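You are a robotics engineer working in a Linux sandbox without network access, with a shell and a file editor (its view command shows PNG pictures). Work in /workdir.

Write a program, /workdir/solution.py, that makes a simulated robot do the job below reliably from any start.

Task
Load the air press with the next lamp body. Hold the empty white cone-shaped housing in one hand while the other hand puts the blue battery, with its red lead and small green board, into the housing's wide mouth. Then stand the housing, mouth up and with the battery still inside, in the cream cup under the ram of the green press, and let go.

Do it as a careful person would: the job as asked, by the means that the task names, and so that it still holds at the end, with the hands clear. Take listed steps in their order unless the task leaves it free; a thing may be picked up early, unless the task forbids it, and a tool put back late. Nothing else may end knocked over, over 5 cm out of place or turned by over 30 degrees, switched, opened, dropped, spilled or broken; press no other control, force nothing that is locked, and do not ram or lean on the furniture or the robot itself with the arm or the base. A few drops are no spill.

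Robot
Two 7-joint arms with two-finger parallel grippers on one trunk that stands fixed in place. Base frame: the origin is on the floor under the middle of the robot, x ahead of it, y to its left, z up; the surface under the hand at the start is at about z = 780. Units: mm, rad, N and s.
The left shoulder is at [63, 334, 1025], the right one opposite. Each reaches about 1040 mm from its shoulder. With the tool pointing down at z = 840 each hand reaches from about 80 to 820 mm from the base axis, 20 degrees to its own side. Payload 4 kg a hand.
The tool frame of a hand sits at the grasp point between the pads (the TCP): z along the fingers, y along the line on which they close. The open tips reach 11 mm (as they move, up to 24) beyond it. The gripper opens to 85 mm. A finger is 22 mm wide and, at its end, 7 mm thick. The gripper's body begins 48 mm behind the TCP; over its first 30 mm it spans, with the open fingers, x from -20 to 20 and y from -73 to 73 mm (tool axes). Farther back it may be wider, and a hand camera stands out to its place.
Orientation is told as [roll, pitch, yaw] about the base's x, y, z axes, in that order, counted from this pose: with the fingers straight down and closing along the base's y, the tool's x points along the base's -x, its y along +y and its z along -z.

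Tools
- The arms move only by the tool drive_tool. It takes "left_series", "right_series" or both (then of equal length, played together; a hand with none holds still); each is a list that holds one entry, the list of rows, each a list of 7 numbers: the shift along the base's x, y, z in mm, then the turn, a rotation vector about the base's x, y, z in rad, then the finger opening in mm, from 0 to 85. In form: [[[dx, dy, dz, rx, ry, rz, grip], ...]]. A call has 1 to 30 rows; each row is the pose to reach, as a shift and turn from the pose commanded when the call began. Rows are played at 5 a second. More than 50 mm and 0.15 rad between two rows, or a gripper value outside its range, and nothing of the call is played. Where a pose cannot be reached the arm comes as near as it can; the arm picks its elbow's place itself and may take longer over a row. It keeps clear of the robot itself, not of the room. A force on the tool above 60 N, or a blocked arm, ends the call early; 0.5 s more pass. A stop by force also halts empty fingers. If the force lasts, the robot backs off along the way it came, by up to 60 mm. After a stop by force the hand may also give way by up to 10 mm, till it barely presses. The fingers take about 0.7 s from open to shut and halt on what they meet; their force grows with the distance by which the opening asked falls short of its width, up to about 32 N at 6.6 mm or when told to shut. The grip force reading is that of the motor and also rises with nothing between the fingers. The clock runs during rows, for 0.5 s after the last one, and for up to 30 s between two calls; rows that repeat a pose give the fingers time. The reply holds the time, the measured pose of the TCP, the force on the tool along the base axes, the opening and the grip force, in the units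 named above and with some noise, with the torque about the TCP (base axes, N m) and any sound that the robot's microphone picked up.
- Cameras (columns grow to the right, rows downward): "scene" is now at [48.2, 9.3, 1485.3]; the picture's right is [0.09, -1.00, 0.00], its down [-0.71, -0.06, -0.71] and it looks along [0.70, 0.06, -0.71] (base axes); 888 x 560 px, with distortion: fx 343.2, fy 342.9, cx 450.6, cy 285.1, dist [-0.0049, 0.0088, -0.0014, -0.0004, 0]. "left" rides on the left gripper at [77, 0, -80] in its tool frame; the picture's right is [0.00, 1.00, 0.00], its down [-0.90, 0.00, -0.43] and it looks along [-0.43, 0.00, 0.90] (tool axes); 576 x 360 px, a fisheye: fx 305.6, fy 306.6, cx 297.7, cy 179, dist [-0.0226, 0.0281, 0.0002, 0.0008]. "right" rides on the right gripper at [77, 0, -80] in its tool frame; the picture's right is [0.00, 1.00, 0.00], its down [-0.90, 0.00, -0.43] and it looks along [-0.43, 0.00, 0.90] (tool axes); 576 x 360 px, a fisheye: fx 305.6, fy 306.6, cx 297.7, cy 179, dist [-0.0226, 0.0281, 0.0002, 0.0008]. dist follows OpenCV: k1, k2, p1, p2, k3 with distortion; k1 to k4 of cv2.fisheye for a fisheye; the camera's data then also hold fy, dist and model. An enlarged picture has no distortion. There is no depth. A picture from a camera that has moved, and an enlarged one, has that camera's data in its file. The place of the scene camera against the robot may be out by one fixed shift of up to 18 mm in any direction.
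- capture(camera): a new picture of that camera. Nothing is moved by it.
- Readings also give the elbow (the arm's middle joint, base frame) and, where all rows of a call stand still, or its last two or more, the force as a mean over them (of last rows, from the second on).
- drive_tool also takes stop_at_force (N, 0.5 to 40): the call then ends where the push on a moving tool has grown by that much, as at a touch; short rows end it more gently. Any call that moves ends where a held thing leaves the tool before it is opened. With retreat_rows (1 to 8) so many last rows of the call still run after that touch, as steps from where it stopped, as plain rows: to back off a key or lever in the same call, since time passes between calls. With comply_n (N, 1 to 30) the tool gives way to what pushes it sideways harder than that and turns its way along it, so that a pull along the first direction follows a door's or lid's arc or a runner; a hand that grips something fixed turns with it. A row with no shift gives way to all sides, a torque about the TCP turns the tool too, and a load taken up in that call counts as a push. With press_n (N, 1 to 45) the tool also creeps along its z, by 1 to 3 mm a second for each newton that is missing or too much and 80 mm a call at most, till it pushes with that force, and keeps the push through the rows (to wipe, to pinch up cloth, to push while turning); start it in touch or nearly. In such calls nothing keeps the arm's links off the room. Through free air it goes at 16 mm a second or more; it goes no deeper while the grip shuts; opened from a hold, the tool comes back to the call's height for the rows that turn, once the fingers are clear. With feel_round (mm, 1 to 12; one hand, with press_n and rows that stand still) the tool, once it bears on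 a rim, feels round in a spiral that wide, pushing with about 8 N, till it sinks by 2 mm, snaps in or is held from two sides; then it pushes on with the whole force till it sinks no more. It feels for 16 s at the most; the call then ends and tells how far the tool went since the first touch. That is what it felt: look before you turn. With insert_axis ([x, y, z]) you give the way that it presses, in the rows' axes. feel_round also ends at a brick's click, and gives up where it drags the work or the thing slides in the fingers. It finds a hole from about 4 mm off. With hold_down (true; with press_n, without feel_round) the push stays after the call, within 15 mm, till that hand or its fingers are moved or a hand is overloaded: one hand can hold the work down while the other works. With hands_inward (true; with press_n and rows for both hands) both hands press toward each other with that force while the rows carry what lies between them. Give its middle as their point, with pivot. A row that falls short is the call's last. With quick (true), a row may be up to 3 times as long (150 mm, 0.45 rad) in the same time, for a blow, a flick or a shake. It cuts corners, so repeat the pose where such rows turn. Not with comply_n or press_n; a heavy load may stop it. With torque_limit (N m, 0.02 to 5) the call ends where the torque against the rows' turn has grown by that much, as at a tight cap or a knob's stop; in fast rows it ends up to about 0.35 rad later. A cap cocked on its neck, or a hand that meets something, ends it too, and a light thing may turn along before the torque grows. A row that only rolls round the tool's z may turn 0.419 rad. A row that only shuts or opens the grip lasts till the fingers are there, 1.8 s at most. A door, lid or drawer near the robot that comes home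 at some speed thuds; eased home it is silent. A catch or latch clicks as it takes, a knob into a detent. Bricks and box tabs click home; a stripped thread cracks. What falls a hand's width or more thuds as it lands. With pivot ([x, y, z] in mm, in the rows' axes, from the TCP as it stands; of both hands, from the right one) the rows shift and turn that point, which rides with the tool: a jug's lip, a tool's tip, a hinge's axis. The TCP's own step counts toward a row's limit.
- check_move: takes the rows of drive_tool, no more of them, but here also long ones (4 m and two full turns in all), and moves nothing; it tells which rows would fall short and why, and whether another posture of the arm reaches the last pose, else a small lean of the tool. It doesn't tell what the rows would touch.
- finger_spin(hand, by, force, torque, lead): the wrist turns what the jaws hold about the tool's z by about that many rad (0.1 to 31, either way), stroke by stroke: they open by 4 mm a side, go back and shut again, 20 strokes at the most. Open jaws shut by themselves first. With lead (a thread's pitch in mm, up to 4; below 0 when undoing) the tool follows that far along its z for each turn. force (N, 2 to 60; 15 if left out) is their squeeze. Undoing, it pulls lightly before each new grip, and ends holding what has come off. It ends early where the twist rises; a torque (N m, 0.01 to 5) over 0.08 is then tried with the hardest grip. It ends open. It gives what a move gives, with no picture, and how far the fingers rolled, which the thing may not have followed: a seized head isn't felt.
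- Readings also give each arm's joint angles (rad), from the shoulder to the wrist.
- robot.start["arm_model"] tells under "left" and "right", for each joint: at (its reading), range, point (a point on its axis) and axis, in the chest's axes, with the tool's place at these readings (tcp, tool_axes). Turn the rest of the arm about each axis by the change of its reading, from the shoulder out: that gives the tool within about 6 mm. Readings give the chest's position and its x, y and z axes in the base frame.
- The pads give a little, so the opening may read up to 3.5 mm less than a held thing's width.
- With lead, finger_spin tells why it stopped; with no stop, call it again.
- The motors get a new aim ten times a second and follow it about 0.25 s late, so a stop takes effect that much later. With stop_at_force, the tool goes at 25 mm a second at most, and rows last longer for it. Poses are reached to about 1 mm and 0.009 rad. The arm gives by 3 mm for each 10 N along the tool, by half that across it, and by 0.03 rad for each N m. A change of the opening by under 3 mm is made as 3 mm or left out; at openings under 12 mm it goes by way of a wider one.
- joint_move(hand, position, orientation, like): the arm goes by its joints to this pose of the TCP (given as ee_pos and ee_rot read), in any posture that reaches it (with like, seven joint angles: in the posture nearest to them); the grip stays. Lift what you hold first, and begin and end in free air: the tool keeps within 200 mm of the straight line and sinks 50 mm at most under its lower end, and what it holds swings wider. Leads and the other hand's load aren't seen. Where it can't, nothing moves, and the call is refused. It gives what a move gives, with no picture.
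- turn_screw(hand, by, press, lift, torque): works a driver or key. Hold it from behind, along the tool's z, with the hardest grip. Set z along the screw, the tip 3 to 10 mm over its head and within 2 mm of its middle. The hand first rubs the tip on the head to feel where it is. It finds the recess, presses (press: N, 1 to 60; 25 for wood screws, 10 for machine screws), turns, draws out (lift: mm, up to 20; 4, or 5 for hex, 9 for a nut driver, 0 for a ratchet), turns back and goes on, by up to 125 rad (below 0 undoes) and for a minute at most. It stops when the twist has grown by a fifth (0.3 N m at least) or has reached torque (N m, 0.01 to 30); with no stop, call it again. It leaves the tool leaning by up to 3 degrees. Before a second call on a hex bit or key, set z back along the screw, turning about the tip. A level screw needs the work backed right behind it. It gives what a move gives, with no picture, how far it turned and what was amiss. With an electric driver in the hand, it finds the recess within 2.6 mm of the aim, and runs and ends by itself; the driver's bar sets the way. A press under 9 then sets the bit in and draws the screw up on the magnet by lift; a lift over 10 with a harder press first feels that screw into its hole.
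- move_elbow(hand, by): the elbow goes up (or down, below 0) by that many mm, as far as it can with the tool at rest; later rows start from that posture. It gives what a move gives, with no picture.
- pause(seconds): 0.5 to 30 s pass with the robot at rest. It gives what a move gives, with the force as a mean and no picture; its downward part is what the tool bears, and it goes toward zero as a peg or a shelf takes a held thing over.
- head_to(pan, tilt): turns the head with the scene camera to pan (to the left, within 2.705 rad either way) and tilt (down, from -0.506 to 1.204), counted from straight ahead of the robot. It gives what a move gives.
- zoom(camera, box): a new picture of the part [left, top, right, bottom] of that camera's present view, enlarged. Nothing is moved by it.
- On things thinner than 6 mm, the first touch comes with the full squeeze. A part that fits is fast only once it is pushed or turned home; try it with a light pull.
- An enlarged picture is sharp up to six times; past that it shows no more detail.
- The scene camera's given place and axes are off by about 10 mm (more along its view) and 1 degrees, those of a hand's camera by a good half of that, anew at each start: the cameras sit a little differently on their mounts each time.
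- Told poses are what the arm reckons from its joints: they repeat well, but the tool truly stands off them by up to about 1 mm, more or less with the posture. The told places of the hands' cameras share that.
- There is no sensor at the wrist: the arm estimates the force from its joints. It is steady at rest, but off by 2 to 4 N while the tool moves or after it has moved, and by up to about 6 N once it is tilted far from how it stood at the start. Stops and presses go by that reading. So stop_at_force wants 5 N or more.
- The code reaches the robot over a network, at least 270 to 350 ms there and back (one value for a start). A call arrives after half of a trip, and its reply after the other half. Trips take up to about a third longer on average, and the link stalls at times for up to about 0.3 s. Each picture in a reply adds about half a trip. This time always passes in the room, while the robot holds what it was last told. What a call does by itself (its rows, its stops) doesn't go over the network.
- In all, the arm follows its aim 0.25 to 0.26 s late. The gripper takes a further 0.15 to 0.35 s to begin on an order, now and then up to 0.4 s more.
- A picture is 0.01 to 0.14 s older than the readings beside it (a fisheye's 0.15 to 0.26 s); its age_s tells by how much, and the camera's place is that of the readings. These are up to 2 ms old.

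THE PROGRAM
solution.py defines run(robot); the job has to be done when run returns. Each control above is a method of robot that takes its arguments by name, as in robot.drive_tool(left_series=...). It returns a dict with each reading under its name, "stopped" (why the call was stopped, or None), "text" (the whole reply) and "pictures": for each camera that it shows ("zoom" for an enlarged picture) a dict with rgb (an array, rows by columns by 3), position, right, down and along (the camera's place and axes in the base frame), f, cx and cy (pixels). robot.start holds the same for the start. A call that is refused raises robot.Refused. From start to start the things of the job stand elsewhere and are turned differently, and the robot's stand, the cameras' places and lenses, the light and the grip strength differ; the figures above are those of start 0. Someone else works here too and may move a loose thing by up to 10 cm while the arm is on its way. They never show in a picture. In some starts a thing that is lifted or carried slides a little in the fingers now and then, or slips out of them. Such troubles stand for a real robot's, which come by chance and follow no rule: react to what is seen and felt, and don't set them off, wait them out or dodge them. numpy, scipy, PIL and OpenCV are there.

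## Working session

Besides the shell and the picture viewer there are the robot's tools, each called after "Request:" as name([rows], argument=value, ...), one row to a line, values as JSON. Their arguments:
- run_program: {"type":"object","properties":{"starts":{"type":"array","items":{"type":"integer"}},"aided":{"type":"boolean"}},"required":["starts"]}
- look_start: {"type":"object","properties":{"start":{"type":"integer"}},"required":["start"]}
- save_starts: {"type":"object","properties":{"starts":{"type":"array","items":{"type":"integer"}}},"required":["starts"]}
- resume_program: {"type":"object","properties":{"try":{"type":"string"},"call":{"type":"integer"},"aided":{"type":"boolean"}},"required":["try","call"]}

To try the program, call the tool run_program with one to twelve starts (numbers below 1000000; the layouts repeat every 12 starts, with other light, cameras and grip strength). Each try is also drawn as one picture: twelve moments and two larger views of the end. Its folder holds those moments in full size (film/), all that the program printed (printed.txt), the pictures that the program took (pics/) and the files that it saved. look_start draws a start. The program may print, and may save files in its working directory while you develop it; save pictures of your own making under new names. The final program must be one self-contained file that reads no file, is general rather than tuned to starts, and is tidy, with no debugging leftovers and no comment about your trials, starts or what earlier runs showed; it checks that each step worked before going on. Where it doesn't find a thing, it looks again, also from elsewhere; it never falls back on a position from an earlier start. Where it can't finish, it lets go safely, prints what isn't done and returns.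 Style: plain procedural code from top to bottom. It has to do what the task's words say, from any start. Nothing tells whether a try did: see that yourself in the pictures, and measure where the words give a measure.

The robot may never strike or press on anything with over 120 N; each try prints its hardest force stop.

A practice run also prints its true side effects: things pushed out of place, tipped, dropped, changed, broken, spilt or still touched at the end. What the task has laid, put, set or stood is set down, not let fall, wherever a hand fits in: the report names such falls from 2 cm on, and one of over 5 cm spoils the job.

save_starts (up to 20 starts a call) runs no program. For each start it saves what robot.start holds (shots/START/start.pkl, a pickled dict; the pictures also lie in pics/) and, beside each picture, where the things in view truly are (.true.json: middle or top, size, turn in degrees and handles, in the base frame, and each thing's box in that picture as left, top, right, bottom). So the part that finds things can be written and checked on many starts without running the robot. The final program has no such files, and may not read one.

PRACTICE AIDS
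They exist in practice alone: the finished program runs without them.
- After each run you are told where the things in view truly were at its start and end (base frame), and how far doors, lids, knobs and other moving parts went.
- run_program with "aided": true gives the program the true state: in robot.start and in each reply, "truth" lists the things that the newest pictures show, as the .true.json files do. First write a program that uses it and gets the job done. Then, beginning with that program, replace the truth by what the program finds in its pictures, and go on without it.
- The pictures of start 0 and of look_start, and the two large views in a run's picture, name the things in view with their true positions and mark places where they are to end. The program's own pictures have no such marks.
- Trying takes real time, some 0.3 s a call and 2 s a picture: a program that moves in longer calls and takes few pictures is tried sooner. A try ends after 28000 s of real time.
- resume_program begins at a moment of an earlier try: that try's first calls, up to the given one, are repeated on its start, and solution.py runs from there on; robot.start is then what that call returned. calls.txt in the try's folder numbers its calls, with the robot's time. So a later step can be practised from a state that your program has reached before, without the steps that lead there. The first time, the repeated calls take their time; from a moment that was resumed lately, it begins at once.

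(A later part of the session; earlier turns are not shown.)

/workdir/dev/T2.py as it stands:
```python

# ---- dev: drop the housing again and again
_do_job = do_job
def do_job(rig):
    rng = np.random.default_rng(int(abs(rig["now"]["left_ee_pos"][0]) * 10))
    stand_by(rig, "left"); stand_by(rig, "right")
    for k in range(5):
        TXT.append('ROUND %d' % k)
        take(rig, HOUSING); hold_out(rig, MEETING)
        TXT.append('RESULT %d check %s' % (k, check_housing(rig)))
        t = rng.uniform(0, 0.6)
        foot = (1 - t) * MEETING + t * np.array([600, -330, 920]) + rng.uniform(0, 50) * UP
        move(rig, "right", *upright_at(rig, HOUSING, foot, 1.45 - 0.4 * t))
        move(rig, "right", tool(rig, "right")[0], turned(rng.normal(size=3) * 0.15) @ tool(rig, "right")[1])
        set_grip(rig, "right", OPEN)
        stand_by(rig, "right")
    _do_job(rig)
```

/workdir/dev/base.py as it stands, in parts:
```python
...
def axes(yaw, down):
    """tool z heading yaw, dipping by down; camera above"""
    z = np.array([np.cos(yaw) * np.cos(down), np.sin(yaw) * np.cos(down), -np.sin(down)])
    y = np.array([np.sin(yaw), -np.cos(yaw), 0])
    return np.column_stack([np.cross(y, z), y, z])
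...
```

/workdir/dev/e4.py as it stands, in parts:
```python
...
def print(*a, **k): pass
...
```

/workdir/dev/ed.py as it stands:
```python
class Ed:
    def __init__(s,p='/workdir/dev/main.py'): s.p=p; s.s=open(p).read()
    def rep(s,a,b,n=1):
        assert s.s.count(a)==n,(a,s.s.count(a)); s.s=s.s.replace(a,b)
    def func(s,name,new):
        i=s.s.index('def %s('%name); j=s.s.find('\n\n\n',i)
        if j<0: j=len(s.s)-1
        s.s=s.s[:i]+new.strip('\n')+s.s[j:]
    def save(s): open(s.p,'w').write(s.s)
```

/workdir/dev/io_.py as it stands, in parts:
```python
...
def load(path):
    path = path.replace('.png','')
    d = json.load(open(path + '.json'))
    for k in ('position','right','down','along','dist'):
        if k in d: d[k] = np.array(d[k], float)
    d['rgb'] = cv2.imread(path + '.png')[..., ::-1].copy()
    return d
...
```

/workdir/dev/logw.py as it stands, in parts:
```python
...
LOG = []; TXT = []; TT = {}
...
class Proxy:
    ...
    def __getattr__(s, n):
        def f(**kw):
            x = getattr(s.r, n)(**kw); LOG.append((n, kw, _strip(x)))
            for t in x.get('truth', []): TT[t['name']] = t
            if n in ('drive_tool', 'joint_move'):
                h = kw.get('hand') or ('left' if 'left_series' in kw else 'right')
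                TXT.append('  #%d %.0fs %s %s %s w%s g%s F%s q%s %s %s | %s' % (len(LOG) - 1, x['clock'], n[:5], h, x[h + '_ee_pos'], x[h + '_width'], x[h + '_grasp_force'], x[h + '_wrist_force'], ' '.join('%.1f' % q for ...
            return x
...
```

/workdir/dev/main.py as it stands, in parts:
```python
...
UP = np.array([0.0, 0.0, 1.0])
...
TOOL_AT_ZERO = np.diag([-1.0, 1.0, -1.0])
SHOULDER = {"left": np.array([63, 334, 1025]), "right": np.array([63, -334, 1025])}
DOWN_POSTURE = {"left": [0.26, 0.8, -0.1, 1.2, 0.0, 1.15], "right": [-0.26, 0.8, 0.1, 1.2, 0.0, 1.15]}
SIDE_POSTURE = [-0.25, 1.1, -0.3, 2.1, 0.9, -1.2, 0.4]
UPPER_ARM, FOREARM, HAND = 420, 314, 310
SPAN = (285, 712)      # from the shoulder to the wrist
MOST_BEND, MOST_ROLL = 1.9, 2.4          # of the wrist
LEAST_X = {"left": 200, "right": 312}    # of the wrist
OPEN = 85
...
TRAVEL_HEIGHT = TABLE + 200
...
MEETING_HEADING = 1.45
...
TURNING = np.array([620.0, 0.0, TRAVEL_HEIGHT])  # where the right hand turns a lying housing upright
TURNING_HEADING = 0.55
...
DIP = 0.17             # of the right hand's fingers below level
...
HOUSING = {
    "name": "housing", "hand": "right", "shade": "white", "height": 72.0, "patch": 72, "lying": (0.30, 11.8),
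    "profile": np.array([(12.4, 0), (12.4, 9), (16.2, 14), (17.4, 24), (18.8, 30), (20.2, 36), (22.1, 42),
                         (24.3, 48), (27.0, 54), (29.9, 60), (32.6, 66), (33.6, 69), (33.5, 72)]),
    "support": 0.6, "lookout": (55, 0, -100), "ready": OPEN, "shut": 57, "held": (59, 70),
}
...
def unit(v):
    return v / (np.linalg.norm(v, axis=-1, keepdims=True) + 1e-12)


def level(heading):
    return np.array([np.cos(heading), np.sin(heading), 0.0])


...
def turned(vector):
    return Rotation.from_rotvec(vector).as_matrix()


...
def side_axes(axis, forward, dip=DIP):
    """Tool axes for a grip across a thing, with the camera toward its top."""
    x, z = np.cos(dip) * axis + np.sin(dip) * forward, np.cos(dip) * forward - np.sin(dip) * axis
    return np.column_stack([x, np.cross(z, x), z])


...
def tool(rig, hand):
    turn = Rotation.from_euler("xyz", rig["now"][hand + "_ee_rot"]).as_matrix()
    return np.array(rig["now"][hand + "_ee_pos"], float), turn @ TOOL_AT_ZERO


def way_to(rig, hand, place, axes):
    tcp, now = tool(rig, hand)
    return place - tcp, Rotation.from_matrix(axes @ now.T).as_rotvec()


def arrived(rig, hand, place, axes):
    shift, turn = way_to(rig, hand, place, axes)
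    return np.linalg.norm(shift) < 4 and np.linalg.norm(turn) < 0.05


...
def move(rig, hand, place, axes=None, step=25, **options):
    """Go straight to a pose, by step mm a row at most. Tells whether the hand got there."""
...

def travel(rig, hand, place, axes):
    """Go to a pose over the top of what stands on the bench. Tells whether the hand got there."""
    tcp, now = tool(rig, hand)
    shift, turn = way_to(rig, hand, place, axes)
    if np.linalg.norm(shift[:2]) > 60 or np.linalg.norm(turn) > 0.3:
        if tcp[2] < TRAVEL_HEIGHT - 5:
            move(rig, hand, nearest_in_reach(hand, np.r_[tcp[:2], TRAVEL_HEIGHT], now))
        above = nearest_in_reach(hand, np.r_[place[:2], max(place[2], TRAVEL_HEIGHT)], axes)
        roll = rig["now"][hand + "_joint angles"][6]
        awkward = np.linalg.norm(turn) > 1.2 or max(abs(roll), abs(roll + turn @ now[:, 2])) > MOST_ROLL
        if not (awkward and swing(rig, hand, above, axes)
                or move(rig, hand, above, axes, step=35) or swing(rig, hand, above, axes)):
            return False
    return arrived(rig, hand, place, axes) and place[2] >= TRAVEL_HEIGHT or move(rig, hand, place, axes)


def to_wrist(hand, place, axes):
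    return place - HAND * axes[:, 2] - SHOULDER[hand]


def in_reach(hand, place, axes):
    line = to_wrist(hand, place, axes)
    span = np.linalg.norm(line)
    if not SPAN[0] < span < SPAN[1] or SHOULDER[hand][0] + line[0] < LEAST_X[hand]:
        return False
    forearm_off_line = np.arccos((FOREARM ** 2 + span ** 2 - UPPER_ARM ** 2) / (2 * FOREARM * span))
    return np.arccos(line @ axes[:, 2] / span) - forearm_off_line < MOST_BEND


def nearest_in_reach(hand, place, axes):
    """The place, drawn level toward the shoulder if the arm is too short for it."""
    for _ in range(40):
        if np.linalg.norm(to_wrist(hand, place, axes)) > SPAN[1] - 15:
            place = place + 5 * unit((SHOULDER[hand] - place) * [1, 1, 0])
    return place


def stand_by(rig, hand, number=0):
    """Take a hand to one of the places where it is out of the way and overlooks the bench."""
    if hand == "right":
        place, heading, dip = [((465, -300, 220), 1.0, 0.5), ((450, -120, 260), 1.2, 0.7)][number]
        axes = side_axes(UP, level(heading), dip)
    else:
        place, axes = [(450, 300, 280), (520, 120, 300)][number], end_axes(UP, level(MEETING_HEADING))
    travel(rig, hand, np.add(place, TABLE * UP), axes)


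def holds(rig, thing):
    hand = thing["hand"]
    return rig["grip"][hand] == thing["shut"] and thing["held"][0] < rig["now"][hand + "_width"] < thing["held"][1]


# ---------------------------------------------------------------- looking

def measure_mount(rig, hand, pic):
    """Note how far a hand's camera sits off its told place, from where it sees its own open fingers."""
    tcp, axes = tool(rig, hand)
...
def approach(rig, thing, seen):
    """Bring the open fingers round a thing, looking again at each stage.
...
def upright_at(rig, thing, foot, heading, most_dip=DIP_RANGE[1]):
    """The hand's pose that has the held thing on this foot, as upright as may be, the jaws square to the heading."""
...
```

```bash
cd /workdir; grep -v '^      fit' runs/013_start43/log.txt | awk '/#(2[5-9]|3[0-9]|4[0-9]|5[0-2]) /' | cut -c1-330 | sed 's/F\[[^]]*\]//; s/b\[.*//; s/\[.right hand out of reach.*\] |/SHORT/' | cut -c1-170; echo; grep -v '^      fit' runs/013_start42/log.txt | awk '/#(79|8[0-9]|9[0-9]|10[0-6]) /' | sed 's/F\[[^]]*\]//; s/b\[.*//; s/\[.right hand out of reach.*\] |/SHORT/' | cut -c1-170
```

```text
  #25 54s drive right [465.8, -300.9, 999.7] w85.3 g0.1  q-0.7 0.4 -0.0 2.2 1.9 -1.2 -0.6   | f[433.0, -29.0, 802.0] t74 
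sight#28 (scene, housing) -> ([442.6 -46.8 791.8], [-0.848 0.440 0.296], None)
  #29 73s joint right [352.5, -0.9, 980.4] w85.3 g0.1  q0.1 0.7 -1.2 1.6 -2.6 -1.3 -1.8   | f[433.0, -29.0, 802.0] t74 
  #30 74s drive right [351.8, 1.3, 916.2] w85.3 g0.0  q0.1 0.8 -1.1 1.7 -2.5 -1.2 -1.8   | f[433.0, -29.0, 802.0] t74 
sight#32 (right, housing, ([442.6 -46.8 791.8], [-0.848 0.440 0.296], None)) -> ([462.5 -40.6 791.8], [-0.849 0.439 0.296], None)
  #33 78s drive right [416.1, -17.3, 865.1] w85.3 g0.1  q0.1 0.9 -1.1 1.6 -2.4 -1.1 -1.7   | f[433.0, -29.0, 802.0] t74 
sight#35 (right, housing, ([462.5 -40.6 791.8], [-0.849 0.439 0.296], None)) -> ([462.6 -41.6 791.8], [-0.848 0.440 0.296], None)
  #36 82s drive right [408.5, -13.2, 810.5] w85.3 g0.0  q0.1 1.0 -1.0 1.7 -2.4 -1.0 -1.8   | f[433.0, -29.0, 802.0] t74 
sight#38 (right, housing, ([462.6 -41.6 791.8], [-0.848 0.440 0.296], None)) -> ([463.0 -42.2 791.8], [-0.852 0.432 0.296], None)
approach#38 (housing, ([442.6 -46.8 791.8], [-0.848 0.440 0.296], None)) -> (True, ([463.0 -42.2 791.8], [-0.852 0.432 0.296], None))
  #39 87s drive right [408.5, -13.4, 810.9] w61.9 g24.0  q0.1 1.0 -1.0 1.7 -2.4 -1.0 -1.8   | f[434.0, -28.0, 803.0] t73 
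  #40 88s drive right [408.6, -13.3, 840.7] w61.9 g23.6  q0.1 0.9 -1.0 1.6 -2.4 -1.1 -1.8   | f[435.0, -28.0, 833.0] t73 
  #41 90s drive right [407.7, -13.4, 980.2] w61.9 g23.9  q0.0 0.8 -1.2 1.4 -2.6 -1.4 -1.7   | f[434.0, -28.0, 972.0] t73 
  #42 96s drive right [612.7, -1.4, 979.7] w61.9 g23.6  q0.5 0.7 -0.1 1.0 -3.1 -1.2 -3.1  SHORT f[589.0, -19.0, 970.0] t71 
  #43 97s drive right [615.4, -2.8, 980.7] w61.9 g23.7  q0.4 0.6 -0.2 1.4 -3.1 -0.8 -3.1  SHORT f[594.0, -18.0, 965.0] t57 
  #44 101s drive right [450.2, -0.5, 979.6] w61.9 g23.2  q-0.7 1.5 -1.5 2.1 -2.5 -0.0 -2.2   | f[449.0, -1.0, 949.0] t2 
  #45 103s drive right [451.5, -0.5, 874.7] w61.9 g23.2  q-0.7 1.7 -1.3 2.1 -2.3 -0.0 -2.1   | f[450.0, -1.0, 844.0] t2 
see_rim#47 ([450.5 -0.4 882.2], [0.000 -0.003 1.000]) -> ([448.4 0.3 807.0], [0.033 -0.003 0.999], False)
  #48 106s drive right [501.1, -112.5, 950.6] w61.9 g23.7  q-1.0 1.6 -1.5 2.1 -2.4 -0.2 -2.1   | f[501.0, -113.0, 920.0] t1 
  #49 108s drive right [500.9, -112.7, 950.4] w61.9 g23.8  q-1.0 1.3 -1.3 2.2 -2.5 0.1 -2.3   | f[496.0, -115.0, 920.0] t9 
  #50 109s drive right [501.7, -112.1, 950.0] w85.3 g0.1  q-1.0 1.3 -1.3 2.2 -2.5 0.1 -2.3  ['heard: thud'] | f[457.0, -96.0, 802.0] t74 
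  #51 110s drive right [501.2, -112.7, 979.8] w85.3 g0.1  q-1.0 1.3 -1.4 2.2 -2.6 0.1 -2.4   | f[457.0, -96.0, 802.0] t74 
  #52 124s joint right [465.0, -299.7, 999.7] w85.3 g0.0  q-0.7 0.4 0.0 2.2 1.9 -1.2 -0.6   | f[457.0, -96.0, 802.0] t74 

  #79 172s drive right [464.1, -300.8, 1000.2] w85.1 g0.2  q-0.1 0.4 0.7 2.2 1.8 -1.5 -0.5   | f[497.0, -145.0, 802.0] t74 
sight#82 (scene, housing) -> ([522.1 -170.4 791.8], [-0.708 0.641 0.296], None)
  #83 185s joint right [446.7, -102.1, 979.5] w85.1 g0.0  q-2.2 -0.6 -2.2 1.5 2.6 -1.4 -0.7   | f[497.0, -145.0, 802.0] t74 
  #84 187s drive right [446.5, -102.2, 917.0] w85.1 g0.1  q-2.2 -0.6 -2.2 1.6 2.5 -1.2 -0.6   | f[497.0, -145.0, 802.0] t74 
sight#86 (right, housing, ([522.1 -170.4 791.8], [-0.708 0.641 0.296], None)) -> ([522.4 -165.8 791.8], [-0.705 0.645 0.296], None)
  #87 190s drive right [483.5, -129.8, 865.0] w85.1 g0.1  q-2.3 -0.8 -2.3 1.6 2.4 -1.2 -0.5   | f[497.0, -145.0, 802.0] t74 
sight#89 (right, housing, ([522.4 -165.8 791.8], [-0.705 0.645 0.296], None)) -> ([522.0 -167.0 791.8], [-0.704 0.646 0.296], None)
  #90 195s drive right [477.4, -126.1, 810.3] w85.1 g0.0  q-2.3 -0.8 -2.3 1.7 2.4 -1.1 -0.4   | f[497.0, -145.0, 802.0] t74 
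sight#92 (right, housing, ([522.0 -167.0 791.8], [-0.704 0.646 0.296], None)) -> ([521.4 -167.4 791.8], [-0.707 0.643 0.296], None)
approach#92 (housing, ([522.1 -170.4 791.8], [-0.708 0.641 0.296], None)) -> (True, ([521.4 -167.4 791.8], [-0.707 0.643 0.296], None))
  #93 200s drive right [477.6, -126.0, 811.3] w62.1 g17.5  q-2.3 -0.8 -2.3 1.7 2.3 -1.1 -0.4   | f[497.0, -145.0, 803.0] t73 
  #94 201s drive right [477.4, -126.6, 841.1] w62.1 g17.7  q-2.3 -0.8 -2.3 1.7 2.4 -1.1 -0.5   | f[497.0, -146.0, 833.0] t73 
  #95 204s drive right [477.4, -126.6, 979.3] w62.1 g16.9  q-2.3 -0.6 -2.2 1.5 2.6 -1.4 -0.6   | f[497.0, -146.0, 971.0] t73 
  #96 209s drive right [619.9, -0.5, 979.7] w62.1 g17.0  q-2.2 -1.0 -1.9 0.9 2.2 -1.5 -2.6   | f[596.0, -14.0, 970.0] t71 
  #97 212s drive right [620.0, 0.4, 981.2] w62.1 g17.4  q-1.9 -1.1 -1.9 2.2 0.2 -1.3 -1.1   | f[620.0, 1.0, 952.0] t1 
  #98 215s drive right [451.0, -1.6, 979.5] w62.1 g16.9  q-2.5 -0.9 -2.2 2.2 1.3 -2.0 -0.4   | f[450.0, -1.0, 950.0] t2 
  #99 217s drive right [451.0, -0.1, 872.6] w62.1 g17.1  q-2.7 -1.2 -2.5 2.1 1.3 -2.0 -0.1   | f[450.0, 0.0, 843.0] t1 
see_rim#101 ([449.9 0.8 881.3], [-0.003 -0.002 1.000]) -> ([449.8 1.1 806.6], [0.006 -0.011 1.000], False)
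  #102 221s drive right [521.2, -156.0, 944.1] w62.1 g17.5  q-3.0 -1.0 -2.4 2.1 1.5 -2.0 -0.3   | f[521.0, -156.0, 915.0] t1 
  #103 222s drive right [521.8, -154.1, 944.3] w62.1 g16.8  q-3.1 -1.0 -2.5 2.1 1.4 -2.0 -0.1  SHORT f[524.0, -151.0, 915.0] t7 
  #104 224s drive right [521.7, -153.7, 944.0] w85.1 g0.0  q-3.1 -1.1 -2.5 2.1 1.4 -2.1 -0.1  ['heard: thud'] | f[504.0, -100.0, 802.0] t73 
  #105 225s drive right [521.4, -153.9, 980.2] w85.1 g0.0  q-3.0 -1.0 -2.5 2.1 1.4 -2.0 -0.2   | f[495.0, -101.0, 802.0] t74 
  #106 227s drive right [465.8, -301.1, 1000.0] w85.1 g0.0  q-3.1 -0.7 -2.0 2.2 1.8 -1.8 -0.4   | f[495.0, -101.0, 802.0] t74 
```

```bash
cd /workdir; PYTHONPATH=dev python3 - <<'E'
from ed import Ed
e=Ed()
e.rep('''DOWN_POSTURE = {"left": [0.26, 0.8, -0.1, 1.2, 0.0, 1.15], "right": [-0.26, 0.8, 0.1, 1.2, 0.0, 1.15]}
''','')
e.rep('''MOST_BEND, MOST_ROLL = 1.9, 2.4          # of the wrist
''','''MOST_BEND = 1.9        # of the wrist
''')
e.func('swing','''
def to_wrist(hand, place, axes):
    return place - HAND * axes[:, 2] - SHOULDER[hand]


def in_reach(hand, place, axes):
    line = to_wrist(hand, place, axes)
    span = np.linalg.norm(line)
    if not SPAN[0] < span < SPAN[1] or SHOULDER[hand][0] + line[0] < LEAST_X[hand]:
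        return False
    forearm_off_line = np.arccos((FOREARM ** 2 + span ** 2 - UPPER_ARM ** 2) / (2 * FOREARM * span))
    return np.arccos(line @ axes[:, 2] / span) - forearm_off_line < MOST_BEND


def nearest_in_reach(hand, place, axes):
    """The place, drawn level toward the shoulder if the arm is too short for it."""
    for _ in range(40):
        if np.linalg.norm(to_wrist(hand, place, axes)) > SPAN[1] - 15:
            place = place + 5 * unit((SHOULDER[hand] - place) * [1, 1, 0])
    return place


def easy_posture(hand, place, axes):
    """Joint angles much like those that reach a pose with the elbow up and room to move."""
    if hand == "right" and axes[2, 2] > -0.75:
        return SIDE_POSTURE
    x, y, _ = to_wrist(hand, place, axes)
    bearing = float(np.arctan2(y, x))
    roll = float((bearing - np.arctan2(axes[1, 0], axes[0, 0]) + np.pi) % (2 * np.pi) - np.pi)
    return [-bearing, 0.8, 0.0, 1.2, 0.0, 1.15, roll]


def swing(rig, hand, place, axes):
    """Go by the joints to a pose, into an easy posture. Tells whether the robot took that on."""
    orientation = Rotation.from_matrix(axes @ TOOL_AT_ZERO).as_euler("xyz").tolist()
    try:
        rig["now"].update(rig["robot"].joint_move(hand=hand, position=place.tolist(), orientation=orientation,
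                                                  like=easy_posture(hand, place, axes)))
    except rig["robot"].Refused:
        return False
    return True
''')
e.func('travel','''
def travel(rig, hand, place, axes):
    """Go to a pose over the top of what stands on the bench. Tells whether the hand got there."""
    tcp, now = tool(rig, hand)
    shift, turn = way_to(rig, hand, place, axes)
    awkward = np.abs(np.subtract(rig["now"][hand + "_joint angles"], easy_posture(hand, place, axes))).max() > 1.6
    if awkward or np.linalg.norm(shift[:2]) > 60 or np.linalg.norm(turn) > 0.3:
        if tcp[2] < TRAVEL_HEIGHT - 5:
            move(rig, hand, nearest_in_reach(hand, np.r_[tcp[:2], TRAVEL_HEIGHT], now))
        above = nearest_in_reach(hand, np.r_[place[:2], max(place[2], TRAVEL_HEIGHT)], axes)
        if not (awkward and swing(rig, hand, above, axes)
                or move(rig, hand, above, axes, step=35) or swing(rig, hand, above, axes)):
            return False
    return arrived(rig, hand, place, axes) and place[2] >= TRAVEL_HEIGHT or move(rig, hand, place, axes)
''')
# drop the second copies
s=e.s
for n in ('to_wrist','in_reach','nearest_in_reach'):
    i=s.rindex('def %s('%n); j=s.index('\n\n\n',i); s=s[:i]+s[j+3:]
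e.s=s
e.save()
s=open('dev/logw.py').read()
s=s.replace("            x = getattr(s.r, n)(**kw); LOG","            try: x = getattr(s.r, n)(**kw)\n            except s.Refused as err: TXT.append('  REFUSED %s %s %s' % (n, {k: np.round(v, 2).tolist() if isinstance(v, list) else v for k, v in kw.items()}, err)); raise\n            LOG")
open('dev/logw.py','w').write(s)
E
grep -n '^def ' dev/main.py | sed -n 24,45p; cat dev/main.py dev/logw.py dev/T2.py > solution.py; python3 -c "import ast;ast.parse(open('solution.py').read())"
cat > dev/ev.sh <<'E'
#!/bin/bash
# events of harness runs
for d in $1; do echo == $d; grep -v '^      fit' $d/log.txt | awk '/ROUND/{print prev} {if ($0 ~ /^  #/) prev=$0} /ROUND|RESULT|put_back|approach.*False|short|REFUSED|STOP| joint |Error|-> None/' | sed 's/F\[[^]]*\]//; s/\[.\(right\|left\) hand out of reach.*\] |/SHORT/; s/the force on the tool changed by as much as was asked//' | cut -c1-${2:-175} | head -${3:-45}; done
E
chmod +x dev/ev.sh
```

```text
273:def fit(views, outline, place, axis, tilt=1e-4, reaches=(3, 2, 1.2, 0.8)):
302:def tool(rig, hand):
307:def way_to(rig, hand, place, axes):
312:def arrived(rig, hand, place, axes):
317:def drive(rig, hand, rows, **options):
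323:def move(rig, hand, place, axes=None, step=25, **options):
337:def set_grip(rig, hand, width):
342:def to_wrist(hand, place, axes):
346:def in_reach(hand, place, axes):
355:def nearest_in_reach(hand, place, axes):
363:def easy_posture(hand, place, axes):
373:def swing(rig, hand, place, axes):
384:def travel(rig, hand, place, axes):
399:def stand_by(rig, hand, number=0):
409:def holds(rig, thing):
416:def measure_mount(rig, hand, pic):
431:def corrected(rig, camera, pic):
438:def picture(rig, camera):
445:def close_up(rig, camera, pic, centre, radius):
454:def at_height(pic, place, height):
460:def resting_poses(thing, middle, count):
470:def match(pic, thing, middle):
```

Request:
run_program(starts=[42,43], aided=true)

```text
start 42: the program ran to its end; ended at 414 s after 216 calls; force stops 0; side effects: fitted was dropped, not set down; picture: runs/014_start42/film.png
truly, at the start (base frame, mm): fitted housing middle [480.0, -50.0, 816.0], turned -90.0 degrees; battery middle [650.0, 150.0, 812.0], turned -90.0 degrees; press nest top [726.0, -296.0, 871.0], turned -78.0 degrees; press ram middle [726.0, -296.0, 1079.0], slid to 0.0 (shut 0.0, open 105.0); driver board middle [650.0, 138.0, 834.0], turned to 0.0 degrees (shut 0.0, open 170.0); green press button middle [646.0, -191.0, 857.0], slid to -0.0 (shut 0.0, open 5.0); thin nylon block middle [655.0, -278.0, 840.0], turned -78.0 degrees
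truly, at the end (base frame, mm): fitted housing middle [726.0, -296.0, 907.0], turned 2.0 degrees; battery middle [721.0, -297.0, 910.0], turned -154.0 degrees; press nest top [726.0, -296.0, 871.0], turned -78.0 degrees; battery lead middle [707.0, -306.0, 946.0], turned to 0.9 degrees (shut 0.0, open 110.0); battery lead middle [716.0, -305.0, 949.0], turned to 1.0 degrees (shut 0.0, open 110.0); driver board middle [708.0, -304.0, 929.0], turned to 1.1 degrees (shut 0.0, open 170.0); battery lead middle [724.0, -302.0, 950.0], turned to 0.4 degrees (shut 0.0, open 110.0); battery lead middle [725.0, -298.0, 946.0], turned to 0.5 degrees (shut 0.0, open 110.0); thin nylon block middle [655.0, -278.0, 840.0], turned -78.0 degrees; press ram middle [726.0, -296.0, 1079.0], slid to 0.0 (shut 0.0, open 105.0); green press button middle [646.0, -191.0, 857.0], slid to -0.0 (shut 0.0, open 5.0); air hose middle [783.0, -266.0, 913.0]; thick nylon block middle [783.0, -266.0, 848.0], turned -78.0 degrees; red air valve lever middle [855.0, -530.0, 885.0], turned to 0.0 degrees (shut 0.0, open 90.0)
truly, parts that move: press ram slides from 0 (shut) to 105 (open) mm: 0 at the start, 0 to 0 on the way, 0 at the end; driver board turns from 0 (shut) to 170 (open) degrees: 0 at the start, 0 to 1.3 on the way, 1.1 at the end; green press button slides from 0 (shut) to 5 (open) mm: -0 at the start, -0 to -0 on the way, -0 at the end; battery lead turns from 0 (shut) to 110 (open) degrees: 0.2 at the start, 0.2 to 0.2 on the way, 0.2 at the end; battery lead turns from 0 (shut) to 110 (open) degrees: 0.3 at the start, 0.3 to 0.3 on the way, 0.3 at the end; battery lead turns from 0 (shut) to 110 (open) degrees: -0 at the start, -0 to -0 on the way, -0 at the end; battery lead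 turns from 0 (shut) to 110 (open) degrees: 0.3 at the start, -0 to 0.3 on the way, -0 at the end; battery lead turns from 0 (shut) to 110 (open) degrees: 0 at the start, 0 to 0 on the way, 0 at the end
The housing stands in the cup of the press with the battery inside.

start 43: the program ran to its end; ended at 217 s after 113 calls; force stops 0; side effects: fitted was dropped, not set down; picture: runs/014_start43/film.png
truly, at the start (base frame, mm): fitted housing middle [530.0, -150.0, 816.0], turned -90.0 degrees; battery middle [700.0, 50.0, 812.0], turned -90.0 degrees; press nest top [776.0, -396.0, 871.0], turned -78.0 degrees; green press button middle [696.0, -291.0, 857.0], slid to -0.0 (shut 0.0, open 5.0); press ram middle [776.0, -396.0, 1079.0], slid to 0.0 (shut 0.0, open 105.0); thin nylon block middle [705.0, -378.0, 840.0], turned -78.0 degrees; air hose middle [833.0, -366.0, 913.0]; thick nylon block middle [833.0, -366.0, 848.0], turned -78.0 degrees
truly, at the end (base frame, mm): fitted housing middle [398.0, -75.0, 816.0], turned 50.0 degrees; battery middle [700.0, 50.0, 812.0], turned -90.0 degrees; press nest top [776.0, -396.0, 871.0], turned -78.0 degrees; green press button middle [696.0, -291.0, 857.0], slid to -0.0 (shut 0.0, open 5.0); thin nylon block middle [705.0, -378.0, 840.0], turned -78.0 degrees; press ram middle [776.0, -396.0, 1079.0], slid to 0.0 (shut 0.0, open 105.0); air hose middle [833.0, -366.0, 913.0]; thick nylon block middle [833.0, -366.0, 848.0], turned -78.0 degrees; driver board middle [700.0, 38.0, 834.0], turned to 0.0 degrees (shut 0.0, open 170.0)
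truly, parts that move: green press button slides from 0 (shut) to 5 (open) mm: -0 at the start, -0 to -0 on the way, -0 at the end; press ram slides from 0 (shut) to 105 (open) mm: 0 at the start, 0 to 0 on the way, 0 at the end; driver board turns from 0 (shut) to 170 (open) degrees: 0 at the start, 0 to 0 on the way, 0 at the end; battery lead turns from 0 (shut) to 110 (open) degrees: 0.3 at the start, 0.3 to 0.3 on the way, 0.3 at the end; battery lead turns from 0 (shut) to 110 (open) degrees: 0.3 at the start, 0.3 to 0.3 on the way, 0.3 at the end; battery lead turns from 0 (shut) to 110 (open) degrees: 0.2 at the start, 0.2 to 0.2 on the way, 0.2 at the end; battery lead turns from 0 (shut) to 110 (open) degrees: -0 at the start, -0 to -0 on the way, -0 at the end
Not done: the loaded housing does not stand in the press, as the housing was not found.
```

```bash
cd /workdir; dev/ev.sh 'runs/014*' 160 32; tail -32 runs/014_start43/log.txt | grep -v '^  #' | cut -c1-120
```

```text
== runs/014_start42
  #1 12s joint left [449.7, 300.3, 1060.3] w85.1 g0.1  q-0.6 0.3 -0.5 1.6 -0.2 1.4 -1.3   | f[480.0, -50.0, 816.0] t0 b[650.0, 150.0, 812.0] t0
  #2 24s joint right [465.1, -299.9, 1000.0] w85.1 g0.0  q-0.6 0.4 0.0 2.2 1.9 -1.2 -0.6   | f[480.0, -50.0, 816.0] t0 b[650.0, 150.0, 812.0] t0
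  #2 24s joint right [465.1, -299.9, 1000.0] w85.1 g0.0  q-0.6 0.4 0.0 2.2 1.9 -1.2 -0.6   | f[480.0, -50.0, 816.0] t0 b[650.0, 150.0, 812.0] t0
ROUND 0
RESULT 0 check True
  #25 58s drive right [465.2, -299.4, 1000.2] w85.1 g0.1  q-0.7 0.4 -0.0 2.2 1.9 -1.2 -0.6   | f[465.0, -26.0, 802.0] t74 b[650.0, 150.0, 812.0] t0
ROUND 1
  #29 72s joint right [443.1, 37.3, 979.3] w85.1 g0.0  q0.1 1.0 -1.5 1.3 0.9 1.5 0.5   | f[465.0, -26.0, 802.0] t74 b[650.0, 150.0, 812.0] t0
  REFUSED joint_move {'hand': 'right', 'position': [450.1, -0.65, 980.0], 'orientation': [-0.01, 1.4, -1.7], 'like': [-0.25, 1.1, -0.3, 2.1, 0.9, -1.2, 0.4]} it
RESULT 1 check True
  #52 116s joint right [465.5, -300.5, 1000.7] w85.1 g0.0  q-0.6 0.4 0.0 2.2 1.9 -1.2 -0.6   | f[474.0, -161.0, 802.0] t74 b[650.0, 150.0, 812.0] t0
  #52 116s joint right [465.5, -300.5, 1000.7] w85.1 g0.0  q-0.6 0.4 0.0 2.2 1.9 -1.2 -0.6   | f[474.0, -161.0, 802.0] t74 b[650.0, 150.0, 812.0] t0
ROUND 2
  #56 136s joint right [406.8, -154.0, 980.1] w85.1 g0.0  q1.3 0.9 1.7 1.7 -0.8 1.7 -2.8   | f[474.0, -161.0, 802.0] t74 b[650.0, 150.0, 812.0] t0
  #69 163s joint right [620.5, 0.3, 979.7] w62.7 g18.1  q0.3 0.8 -0.6 1.0 0.5 1.3 -0.2   | f[595.0, -13.0, 970.0] t71 b[650.0, 150.0, 812.0] t0
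RESULT 2 check True
  #79 182s drive right [465.5, -299.8, 1000.1] w84.8 g0.0  q-0.1 0.5 0.7 2.2 1.8 -1.5 -0.5   | f[544.0, -135.0, 802.0] t74 b[650.0, 150.0, 812.0] t0
ROUND 3
  #83 196s joint right [564.9, -72.6, 979.7] w84.8 g0.0  q-0.1 0.8 -1.1 1.2 0.7 1.4 0.3   | f[544.0, -135.0, 802.0] t74 b[650.0, 150.0, 812.0] t0
RESULT 3 check True
  #106 239s drive right [465.0, -301.1, 999.3] w85.1 g0.0  q-0.3 0.4 0.5 2.2 1.9 -1.4 -0.5   | f[530.0, -150.0, 816.0] t0 b[650.0, 150.0, 812.0] t0
ROUND 4
RESULT 4 check True
  #144 305s joint right [537.6, -203.8, 979.7] w85.1 g0.1  q-2.1 -0.9 -1.7 1.5 -0.8 1.4 -0.6   | f[499.0, -146.0, 802.0] t74 b[650.0, 150.0, 812.0] t0
  REFUSED joint_move {'hand': 'right', 'position': [620.0, 0.0, 980.0], 'orientation': [0.0, 0.17, -2.59], 'like': [-0.54, 0.8, 0.0, 1.2, 0.0, 1.15, -0.01]} it 
  REFUSED joint_move {'hand': 'right', 'position': [450.4, -1.2, 980.0], 'orientation': [-0.03, 1.39, -1.72], 'like': [-0.25, 1.1, -0.3, 2.1, 0.9, -1.2, 0.4]} i
== runs/014_start43
  #1 12s joint left [450.0, 299.9, 1059.7] w85.3 g0.1  q-0.6 0.3 -0.5 1.6 -0.2 1.4 -1.3   | f[530.0, -150.0, 816.0] t0 b[700.0, 50.0, 812.0] t0
  #2 22s joint right [465.7, -300.3, 1000.2] w85.3 g0.1  q-0.6 0.4 0.0 2.2 1.9 -1.2 -0.6   | f[530.0, -150.0, 816.0] t0 b[700.0, 50.0, 812.0] t0
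  #2 22s joint right [465.7, -300.3, 1000.2] w85.3 g0.1  q-0.6 0.4 0.0 2.2 1.9 -1.2 -0.6   | f[530.0, -150.0, 816.0] t0 b[700.0, 50.0, 812.0] t0
ROUND 0
RESULT 0 check True
  #25 55s drive right [464.4, -301.0, 999.8] w85.3 g0.1  q-0.7 0.4 -0.0 2.2 1.9 -1.2 -0.6   | f[427.0, -39.0, 802.0] t74 b[700.0, 50.0, 812.0] t0
ROUND 1
  #29 73s joint right [342.4, -20.4, 980.3] w85.3 g0.1  q0.0 0.7 -1.3 1.6 -2.6 -1.3 -1.7   | f[427.0, -39.0, 802.0] t74 b[700.0, 50.0, 812.0] t0
  REFUSED joint_move {'hand': 'right', 'position': [620.0, 0.0, 980.0], 'orientation': [0.0, 0.17, -2.59], 'like': [-0.54, 0.8, 0.0, 1.2, 0.0, 1.15, -0.01]} it 
  #42 96s drive right [612.3, -1.8, 980.4] w61.9 g23.4  q0.5 0.7 -0.1 1.0 -3.1 -1.2 -3.1  SHORT f[590.0, -18.0, 970.0] t71 b[700.0, 50.0, 812.0] t0
  REFUSED joint_move {'hand': 'right', 'position': [620.0, 0.0, 980.0], 'orientation': [0.0, 0.17, -2.59], 'like': [-0.54, 0.8, 0.0, 1.2, 0.0, 1.15, -0.01]} it 
  #43 98s drive right [614.7, -4.2, 980.5] w61.9 g23.5  q0.4 0.6 -0.2 1.4 -3.1 -0.8 -3.1  SHORT f[595.0, -19.0, 964.0] t57 b[700.0, 50.0, 812.0] t0
  REFUSED joint_move {'hand': 'right', 'position': [450.6, -0.68, 980.0], 'orientation': [-0.03, 1.4, -1.72], 'like': [-0.25, 1.1, -0.3, 2.1, 0.9, -1.2, 0.4]} i
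RESULT 1 check True
  #52 125s joint right [464.9, -299.8, 999.8] w85.3 g0.0  q-0.6 0.4 0.0 2.2 1.9 -1.2 -0.6   | f[453.0, -143.0, 802.0] t74 b[700.0, 50.0, 812.0] t0
  #52 125s joint right [464.9, -299.8, 999.8] w85.3 g0.0  q-0.6 0.4 0.0 2.2 1.9 -1.2 -0.6   | f[453.0, -143.0, 802.0] t74 b[700.0, 50.0, 812.0] t0
ROUND 2
  #56 140s joint right [367.2, -159.7, 980.0] w85.3 g0.0  q-1.8 -0.8 -1.5 1.8 -0.7 1.6 -2.5   | f[453.0, -143.0, 802.0] t74 b[700.0, 50.0, 812.0] t0
  REFUSED joint_move {'hand': 'right', 'position': [620.0, 0.0, 980.0], 'orientation': [0.0, 0.17, -2.59], 'like': [-0.54, 0.8, 0.0, 1.2, 0.0, 1.15, -0.01]} it 
  #69 160s drive right [472.1, -114.3, 978.9] w61.1 g19.5  q-2.1 -1.2 -1.2 1.4 -1.2 2.1 -3.1  SHORT f[496.0, -126.0, 970.0] t73 b[700.0, 50.0, 812.0] t0
  REFUSED joint_move {'hand': 'right', 'position': [620.0, 0.0, 980.0], 'orientation': [0.0, 0.17, -2.59], 'like': [-0.54, 0.8, 0.0, 1.2, 0.0, 1.15, -0.01]} it 
  #70 161s drive right [472.3, -114.6, 979.2] w61.1 g19.9  q-2.1 -1.2 -1.2 1.4 -1.2 2.0 -3.1  SHORT f[496.0, -126.0, 971.0] t73 b[700.0, 50.0, 812.0] t0
  REFUSED joint_move {'hand': 'right', 'position': [449.92, -0.29, 980.0], 'orientation': [-0.03, 1.39, -1.72], 'like': [-0.25, 1.1, -0.3, 2.1, 0.9, -1.2, 0.4]}
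  #71 163s drive right [472.5, -114.6, 978.3] w61.1 g19.9  q-2.1 -1.2 -1.3 1.4 -1.2 2.1 -3.1  SHORT f[496.0, -126.0, 969.0] t72 b[700.0, 50.0, 812.0] t0
  REFUSED joint_move {'hand': 'right', 'position': [449.92, -0.29, 980.0], 'orientation': [-0.03, 1.39, -1.72], 'like': [-0.25, 1.1, -0.3, 2.1, 0.9, -1.2, 0.4]}
RESULT 2 check True
  #74 165s drive right [471.6, -115.5, 977.4] w61.1 g19.7  q-2.1 -1.2 -1.3 1.5 -1.2 2.1 -3.1  SHORT f[495.0, -127.0, 968.0] t72 b[700.0, 50.0, 812.0] t0
  #75 166s drive right [471.3, -116.6, 977.1] w61.1 g19.6  q-2.1 -1.1 -1.3 1.4 -1.2 2.1 -3.1  SHORT f[495.0, -127.0, 967.0] t69 b[700.0, 50.0, 812.0] t0
  #77 179s joint right [465.1, -300.4, 1000.4] w85.3 g0.0  q-0.7 0.4 0.0 2.2 1.9 -1.2 -0.6   | f[398.0, -75.0, 816.0] t180 b[700.0, 50.0, 812.0] t0
  #77 179s joint right [465.1, -300.4, 1000.4] w85.3 g0.0  q-0.7 0.4 0.0 2.2 1.9 -1.2 -0.6   | f[398.0, -75.0, 816.0] t180 b[700.0, 50.0, 812.0] t0
ROUND 3
sight#82 (scene, housing) -> None
      fit#90 ([772.3 -446.2 793.3], [-0.000 -0.000 1.000], 0.25)
      fit#90 ([862.8 -517.1 781.3], [-0.811 0.505 0.296], 0.36)
      fit#91 ([364.8 -67.6 775.6], [0.000 0.000 1.000], 0.45)
      fit#91 ([428.2 -97.4 785.4], [-0.917 0.269 0.296], 0.44)
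      fit#92 ([934.8 -272.1 778.4], [0.000 0.000 1.000], 0.32)
      fit#92 ([969.3 -311.7 795.2], [0.108 0.949 0.296], 0.34)
sight#92 (scene, housing) -> None
      fit#93 ([447.9 -111.2 1032.1], [-0.000 -0.000 1.000], 0.86)
      fit#94 ([297.0 -22.1 778.6], [0.000 -0.000 1.000], 0.29)
      fit#94 ([326.5 7.2 791.2], [-0.240 -0.925 0.296], 0.37)
      fit#95 ([409.5 -87.4 771.9], [0.000 -0.000 1.000], 0.37)
      fit#95 ([364.6 -36.4 785.2], [0.689 -0.661 0.296], 0.34)
      fit#96 ([953.7 129.0 774.4], [-0.000 -0.000 1.000], 0.17)
      fit#96 ([993.9 179.3 792.9], [0.072 -0.953 0.296], 0.31)
sight#96 (right, housing) -> None
      fit#100 ([364.3 -80.1 767.8], [-0.000 -0.000 1.000], 0.40)
      fit#100 ([434.9 -77.6 772.7], [-0.953 0.066 0.296], 0.44)
      fit#101 ([904.3 -482.1 766.7], [0.000 0.000 1.000], 0.24)
      fit#101 ([874.7 -448.6 853.4], [-0.867 0.401 0.296], 0.49)
      fit#102 ([566.9 -367.9 768.0], [-0.000 -0.000 1.000], 0.36)
      fit#102 ([627.4 -385.9 758.6], [-0.509 -0.808 0.296], 0.37)
sight#102 (scene, housing) -> None
      fit#103 ([465.7 -290.4 993.2], [-0.000 0.000 1.000], 0.85)
      fit#104 ([414.8 -77.4 771.0], [-0.000 0.000 1.000], 0.30)
      fit#104 ([382.6 -30.8 790.4], [0.297 -0.908 0.296], 0.56)
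      fit#105 ([732.7 -266.0 775.6], [0.000 0.000 1.000], 0.32)
      fit#105 ([788.8 -266.3 797.3], [-0.921 -0.253 0.296], 0.53)
      fit#106 ([723.7 -356.6 780.5], [-0.000 -0.000 1.000], 0.40)
      fit#106 ([765.1 -395.1 792.9], [-0.828 0.476 0.296], 0.48)
sight#106 (right, housing) -> None
```

```bash
cd /workdir; grep -h REFUSED runs/014_start43/log.txt | head -1 | cut -c150-500; python3 - <<'E'
import pickle,glob,numpy as np
Q={'left':[],'right':[]};P={'left':[],'right':[]};R={'left':[],'right':[]}
for f in glob.glob('runs/0[01]*/log.pkl'):
    s=pickle.load(open(f,'rb'))[0][2]
    if s['clock']>0: continue
    for h in Q: Q[h].append(s[h+'_joint angles']); P[h].append(s[h+'_ee_pos']); R[h].append(s[h+'_ee_rot'])
np.set_printoptions(precision=2,suppress=True)
for h in Q: print(h,len(Q[h]),np.min(Q[h],0),np.max(Q[h],0),np.min(P[h],0),np.max(P[h],0),np.abs(R[h]).max(0))
E
cp dev/main.py dev/main_v4.py
PYTHONPATH=dev python3 - <<'E'
from ed import Ed
e=Ed()
e.func('easy_posture','''
def sideways(hand, axes):
    return hand == "right" and axes[2, 2] > -0.85


def easy_posture(hand, place, axes):
    """Joint angles much like those that reach a pose with the elbow up and room to move."""
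    if sideways(hand, axes):
        return SIDE_POSTURE
    x, y, _ = to_wrist(hand, place, axes)
    bearing = float(np.arctan2(y, x))
    roll = float((bearing - np.arctan2(axes[1, 0], axes[0, 0]) + np.pi) % (2 * np.pi) - np.pi)
    return [-bearing, 0.8, 0.0, 1.2, 0.0, 1.15, roll]


def glide(rig, hand, place, axes):
    """Go straight to a pose, rolling the hand the way round for which its last joint has room."""
    tcp, now = tool(rig, hand)
    roll = easy_posture(hand, place, axes)[6] - rig["now"][hand + "_joint angles"][6]
    if abs(roll) > 2:
        move(rig, hand, (tcp + place) / 2, now @ turned([0, 0, roll / 2]), step=35)
    return move(rig, hand, place, axes, step=35)
''')
e.func('travel','''
def travel(rig, hand, place, axes):
    """Go to a pose over the top of what stands on the bench. Tells whether the hand got there."""
    tcp, now = tool(rig, hand)
    shift, turn = way_to(rig, hand, place, axes)
    if np.linalg.norm(shift[:2]) > 60 or np.linalg.norm(turn) > 0.3:
        if tcp[2] < TRAVEL_HEIGHT - 5:
            move(rig, hand, nearest_in_reach(hand, np.r_[tcp[:2], TRAVEL_HEIGHT], now))
        if sideways(hand, now) != sideways(hand, axes):
            for dip in (DIP, 1.4) if sideways(hand, now) else (1.4, DIP):
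                glide(rig, hand, TURNING, side_axes(UP, level(TURNING_HEADING), dip))
        above = nearest_in_reach(hand, np.r_[place[:2], max(place[2], TRAVEL_HEIGHT)], axes)
        if not (glide(rig, hand, above, axes) or swing(rig, hand, above, axes)):
            return False
    return arrived(rig, hand, place, axes) and place[2] >= TRAVEL_HEIGHT or move(rig, hand, place, axes)
''')
e.func('hold_out','''
def hold_out(rig, foot):
    """Hold the housing upright over the bench, with the hand to the right of it."""
    tcp, now = tool(rig, "right")
    low = sideways("right", now) and tcp[2] < TRAVEL_HEIGHT - 20
    return (move if low else travel)(rig, "right", *upright_at(rig, HOUSING, foot, MEETING_HEADING))
''')
e.rep('''TURNING = np.array([620.0, 0.0, TRAVEL_HEIGHT])  # where the right hand turns a lying housing upright''','''TURNING = np.array([620.0, 0.0, TRAVEL_HEIGHT])  # where the right hand tips between sideways and down''')
e.save()
E
cat dev/main.py dev/logw.py dev/T2.py > solution.py; python3 -c "import ast;ast.parse(open('solution.py').read())"
```

```text
-0.01]} it found no way there; nothing moved
left 52 [-0.28  0.1  -0.94  0.7  -0.02  1.43  2.42] [0.75 0.68 0.1  1.52 0.31 1.77 2.68] [ 353.    28.9 1065. ] [ 542.6  209.6 1180.8] [0.   0.   0.01]
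right 52 [-0.84 -0.69 -1.53  1.3   0.    1.45  2.3 ] [2.35 0.61 1.58 1.67 0.65 1.89 2.7 ] [ 341.1 -362.2 1084.7] [ 469.9 -132.8 1193.6] [0. 0. 0.]
```

Request:
run_program(starts=[42,43], aided=true)

```text
start 42: the program ran to its end; ended at 871 s after 447 calls; force stops 0; side effects: fitted was dropped, not set down; picture: runs/015_start42/film.png
truly, at the start (base frame, mm): fitted housing middle [480.0, -50.0, 816.0], turned -90.0 degrees; battery middle [650.0, 150.0, 812.0], turned -90.0 degrees; press nest top [726.0, -296.0, 871.0], turned -78.0 degrees; press ram middle [726.0, -296.0, 1079.0], slid to 0.0 (shut 0.0, open 105.0); driver board middle [650.0, 138.0, 834.0], turned to 0.0 degrees (shut 0.0, open 170.0); green press button middle [646.0, -191.0, 857.0], slid to -0.0 (shut 0.0, open 5.0); thin nylon block middle [655.0, -278.0, 840.0], turned -78.0 degrees
truly, at the end (base frame, mm): fitted housing middle [461.0, 74.0, 816.0], turned -2.0 degrees; battery middle [650.0, 150.0, 812.0], turned -90.0 degrees; press nest top [726.0, -296.0, 871.0], turned -78.0 degrees; thin nylon block middle [655.0, -278.0, 840.0], turned -78.0 degrees; green press button middle [646.0, -191.0, 857.0], slid to -0.0 (shut 0.0, open 5.0); press ram middle [726.0, -296.0, 1079.0], slid to 0.0 (shut 0.0, open 105.0); air hose middle [783.0, -266.0, 913.0]; driver board middle [650.0, 138.0, 834.0], turned to 0.0 degrees (shut 0.0, open 170.0); thick nylon block middle [783.0, -266.0, 848.0], turned -78.0 degrees
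truly, parts that move: press ram slides from 0 (shut) to 105 (open) mm: 0 at the start, 0 to 0 on the way, 0 at the end; driver board turns from 0 (shut) to 170 (open) degrees: 0 at the start, 0 to 0 on the way, 0 at the end; green press button slides from 0 (shut) to 5 (open) mm: -0 at the start, -0 to -0 on the way, -0 at the end; battery lead turns from 0 (shut) to 110 (open) degrees: 0.2 at the start, 0.2 to 0.2 on the way, 0.2 at the end; battery lead turns from 0 (shut) to 110 (open) degrees: 0.3 at the start, 0.3 to 0.3 on the way, 0.3 at the end; battery lead turns from 0 (shut) to 110 (open) degrees: -0 at the start, -0 to -0 on the way, -0 at the end; battery lead turns from 0 (shut) to 110 (open) degrees: 0.3 at the start, 0.3 to 0.3 on the way, 0.3 at the end; red air valve lever turns from 0 (shut) to 90 (open) degrees: 0 at the start, 0 to 0 on the way, 0 at the end
Not done: the loaded housing does not stand in the press, as the housing could not be picked up.

start 43: the program ran to its end; ended at 476 s after 259 calls; force stops 0; side effects: none; picture: runs/015_start43/film.png
truly, at the start (base frame, mm): fitted housing middle [530.0, -150.0, 816.0], turned -90.0 degrees; battery middle [700.0, 50.0, 812.0], turned -90.0 degrees; press nest top [776.0, -396.0, 871.0], turned -78.0 degrees; green press button middle [696.0, -291.0, 857.0], slid to -0.0 (shut 0.0, open 5.0); press ram middle [776.0, -396.0, 1079.0], slid to 0.0 (shut 0.0, open 105.0); thin nylon block middle [705.0, -378.0, 840.0], turned -78.0 degrees; air hose middle [833.0, -366.0, 913.0]; thick nylon block middle [833.0, -366.0, 848.0], turned -78.0 degrees
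truly, at the end (base frame, mm): fitted housing middle [776.0, -396.0, 907.0], turned 36.0 degrees; battery middle [771.0, -396.0, 912.0], turned -156.0 degrees; press nest top [776.0, -396.0, 871.0], turned -78.0 degrees; battery lead middle [752.0, -403.0, 947.0], turned to 0.2 degrees (shut 0.0, open 110.0); battery lead middle [761.0, -403.0, 951.0], turned to 1.2 degrees (shut 0.0, open 110.0); driver board middle [755.0, -402.0, 929.0], turned to 1.5 degrees (shut 0.0, open 170.0); battery lead middle [769.0, -400.0, 952.0], turned to -0.4 degrees (shut 0.0, open 110.0); battery lead middle [770.0, -396.0, 948.0], turned to 0.7 degrees (shut 0.0, open 110.0); press ram middle [776.0, -396.0, 1079.0], slid to 0.0 (shut 0.0, open 105.0); thin nylon block middle [705.0, -378.0, 840.0], turned -78.0 degrees; green press button middle [696.0, -291.0, 857.0], slid to -0.0 (shut 0.0, open 5.0); air hose middle [833.0, -366.0, 913.0]; thick nylon block middle [833.0, -366.0, 848.0], turned -78.0 degrees; red air valve lever middle [905.0, -630.0, 885.0], turned to 0.0 degrees (shut 0.0, open 90.0)
truly, parts that move: green press button slides from 0 (shut) to 5 (open) mm: -0 at the start, -0 to -0 on the way, -0 at the end; press ram slides from 0 (shut) to 105 (open) mm: 0 at the start, 0 to 0 on the way, 0 at the end; driver board turns from 0 (shut) to 170 (open) degrees: 0 at the start, 0 to 1.5 on the way, 1.5 at the end; battery lead turns from 0 (shut) to 110 (open) degrees: 0.3 at the start, 0.3 to 0.3 on the way, 0.3 at the end; battery lead turns from 0 (shut) to 110 (open) degrees: 0.3 at the start, 0.3 to 0.3 on the way, 0.3 at the end; battery lead turns from 0 (shut) to 110 (open) degrees: 0.2 at the start, 0.2 to 0.2 on the way, 0.2 at the end; battery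 lead turns from 0 (shut) to 110 (open) degrees: -0 at the start, -0 to -0 on the way, -0 at the end; battery lead turns from 0 (shut) to 110 (open) degrees: 0 at the start, 0 to 0 on the way, 0 at the end
The housing stands in the cup of the press with the battery inside.
```

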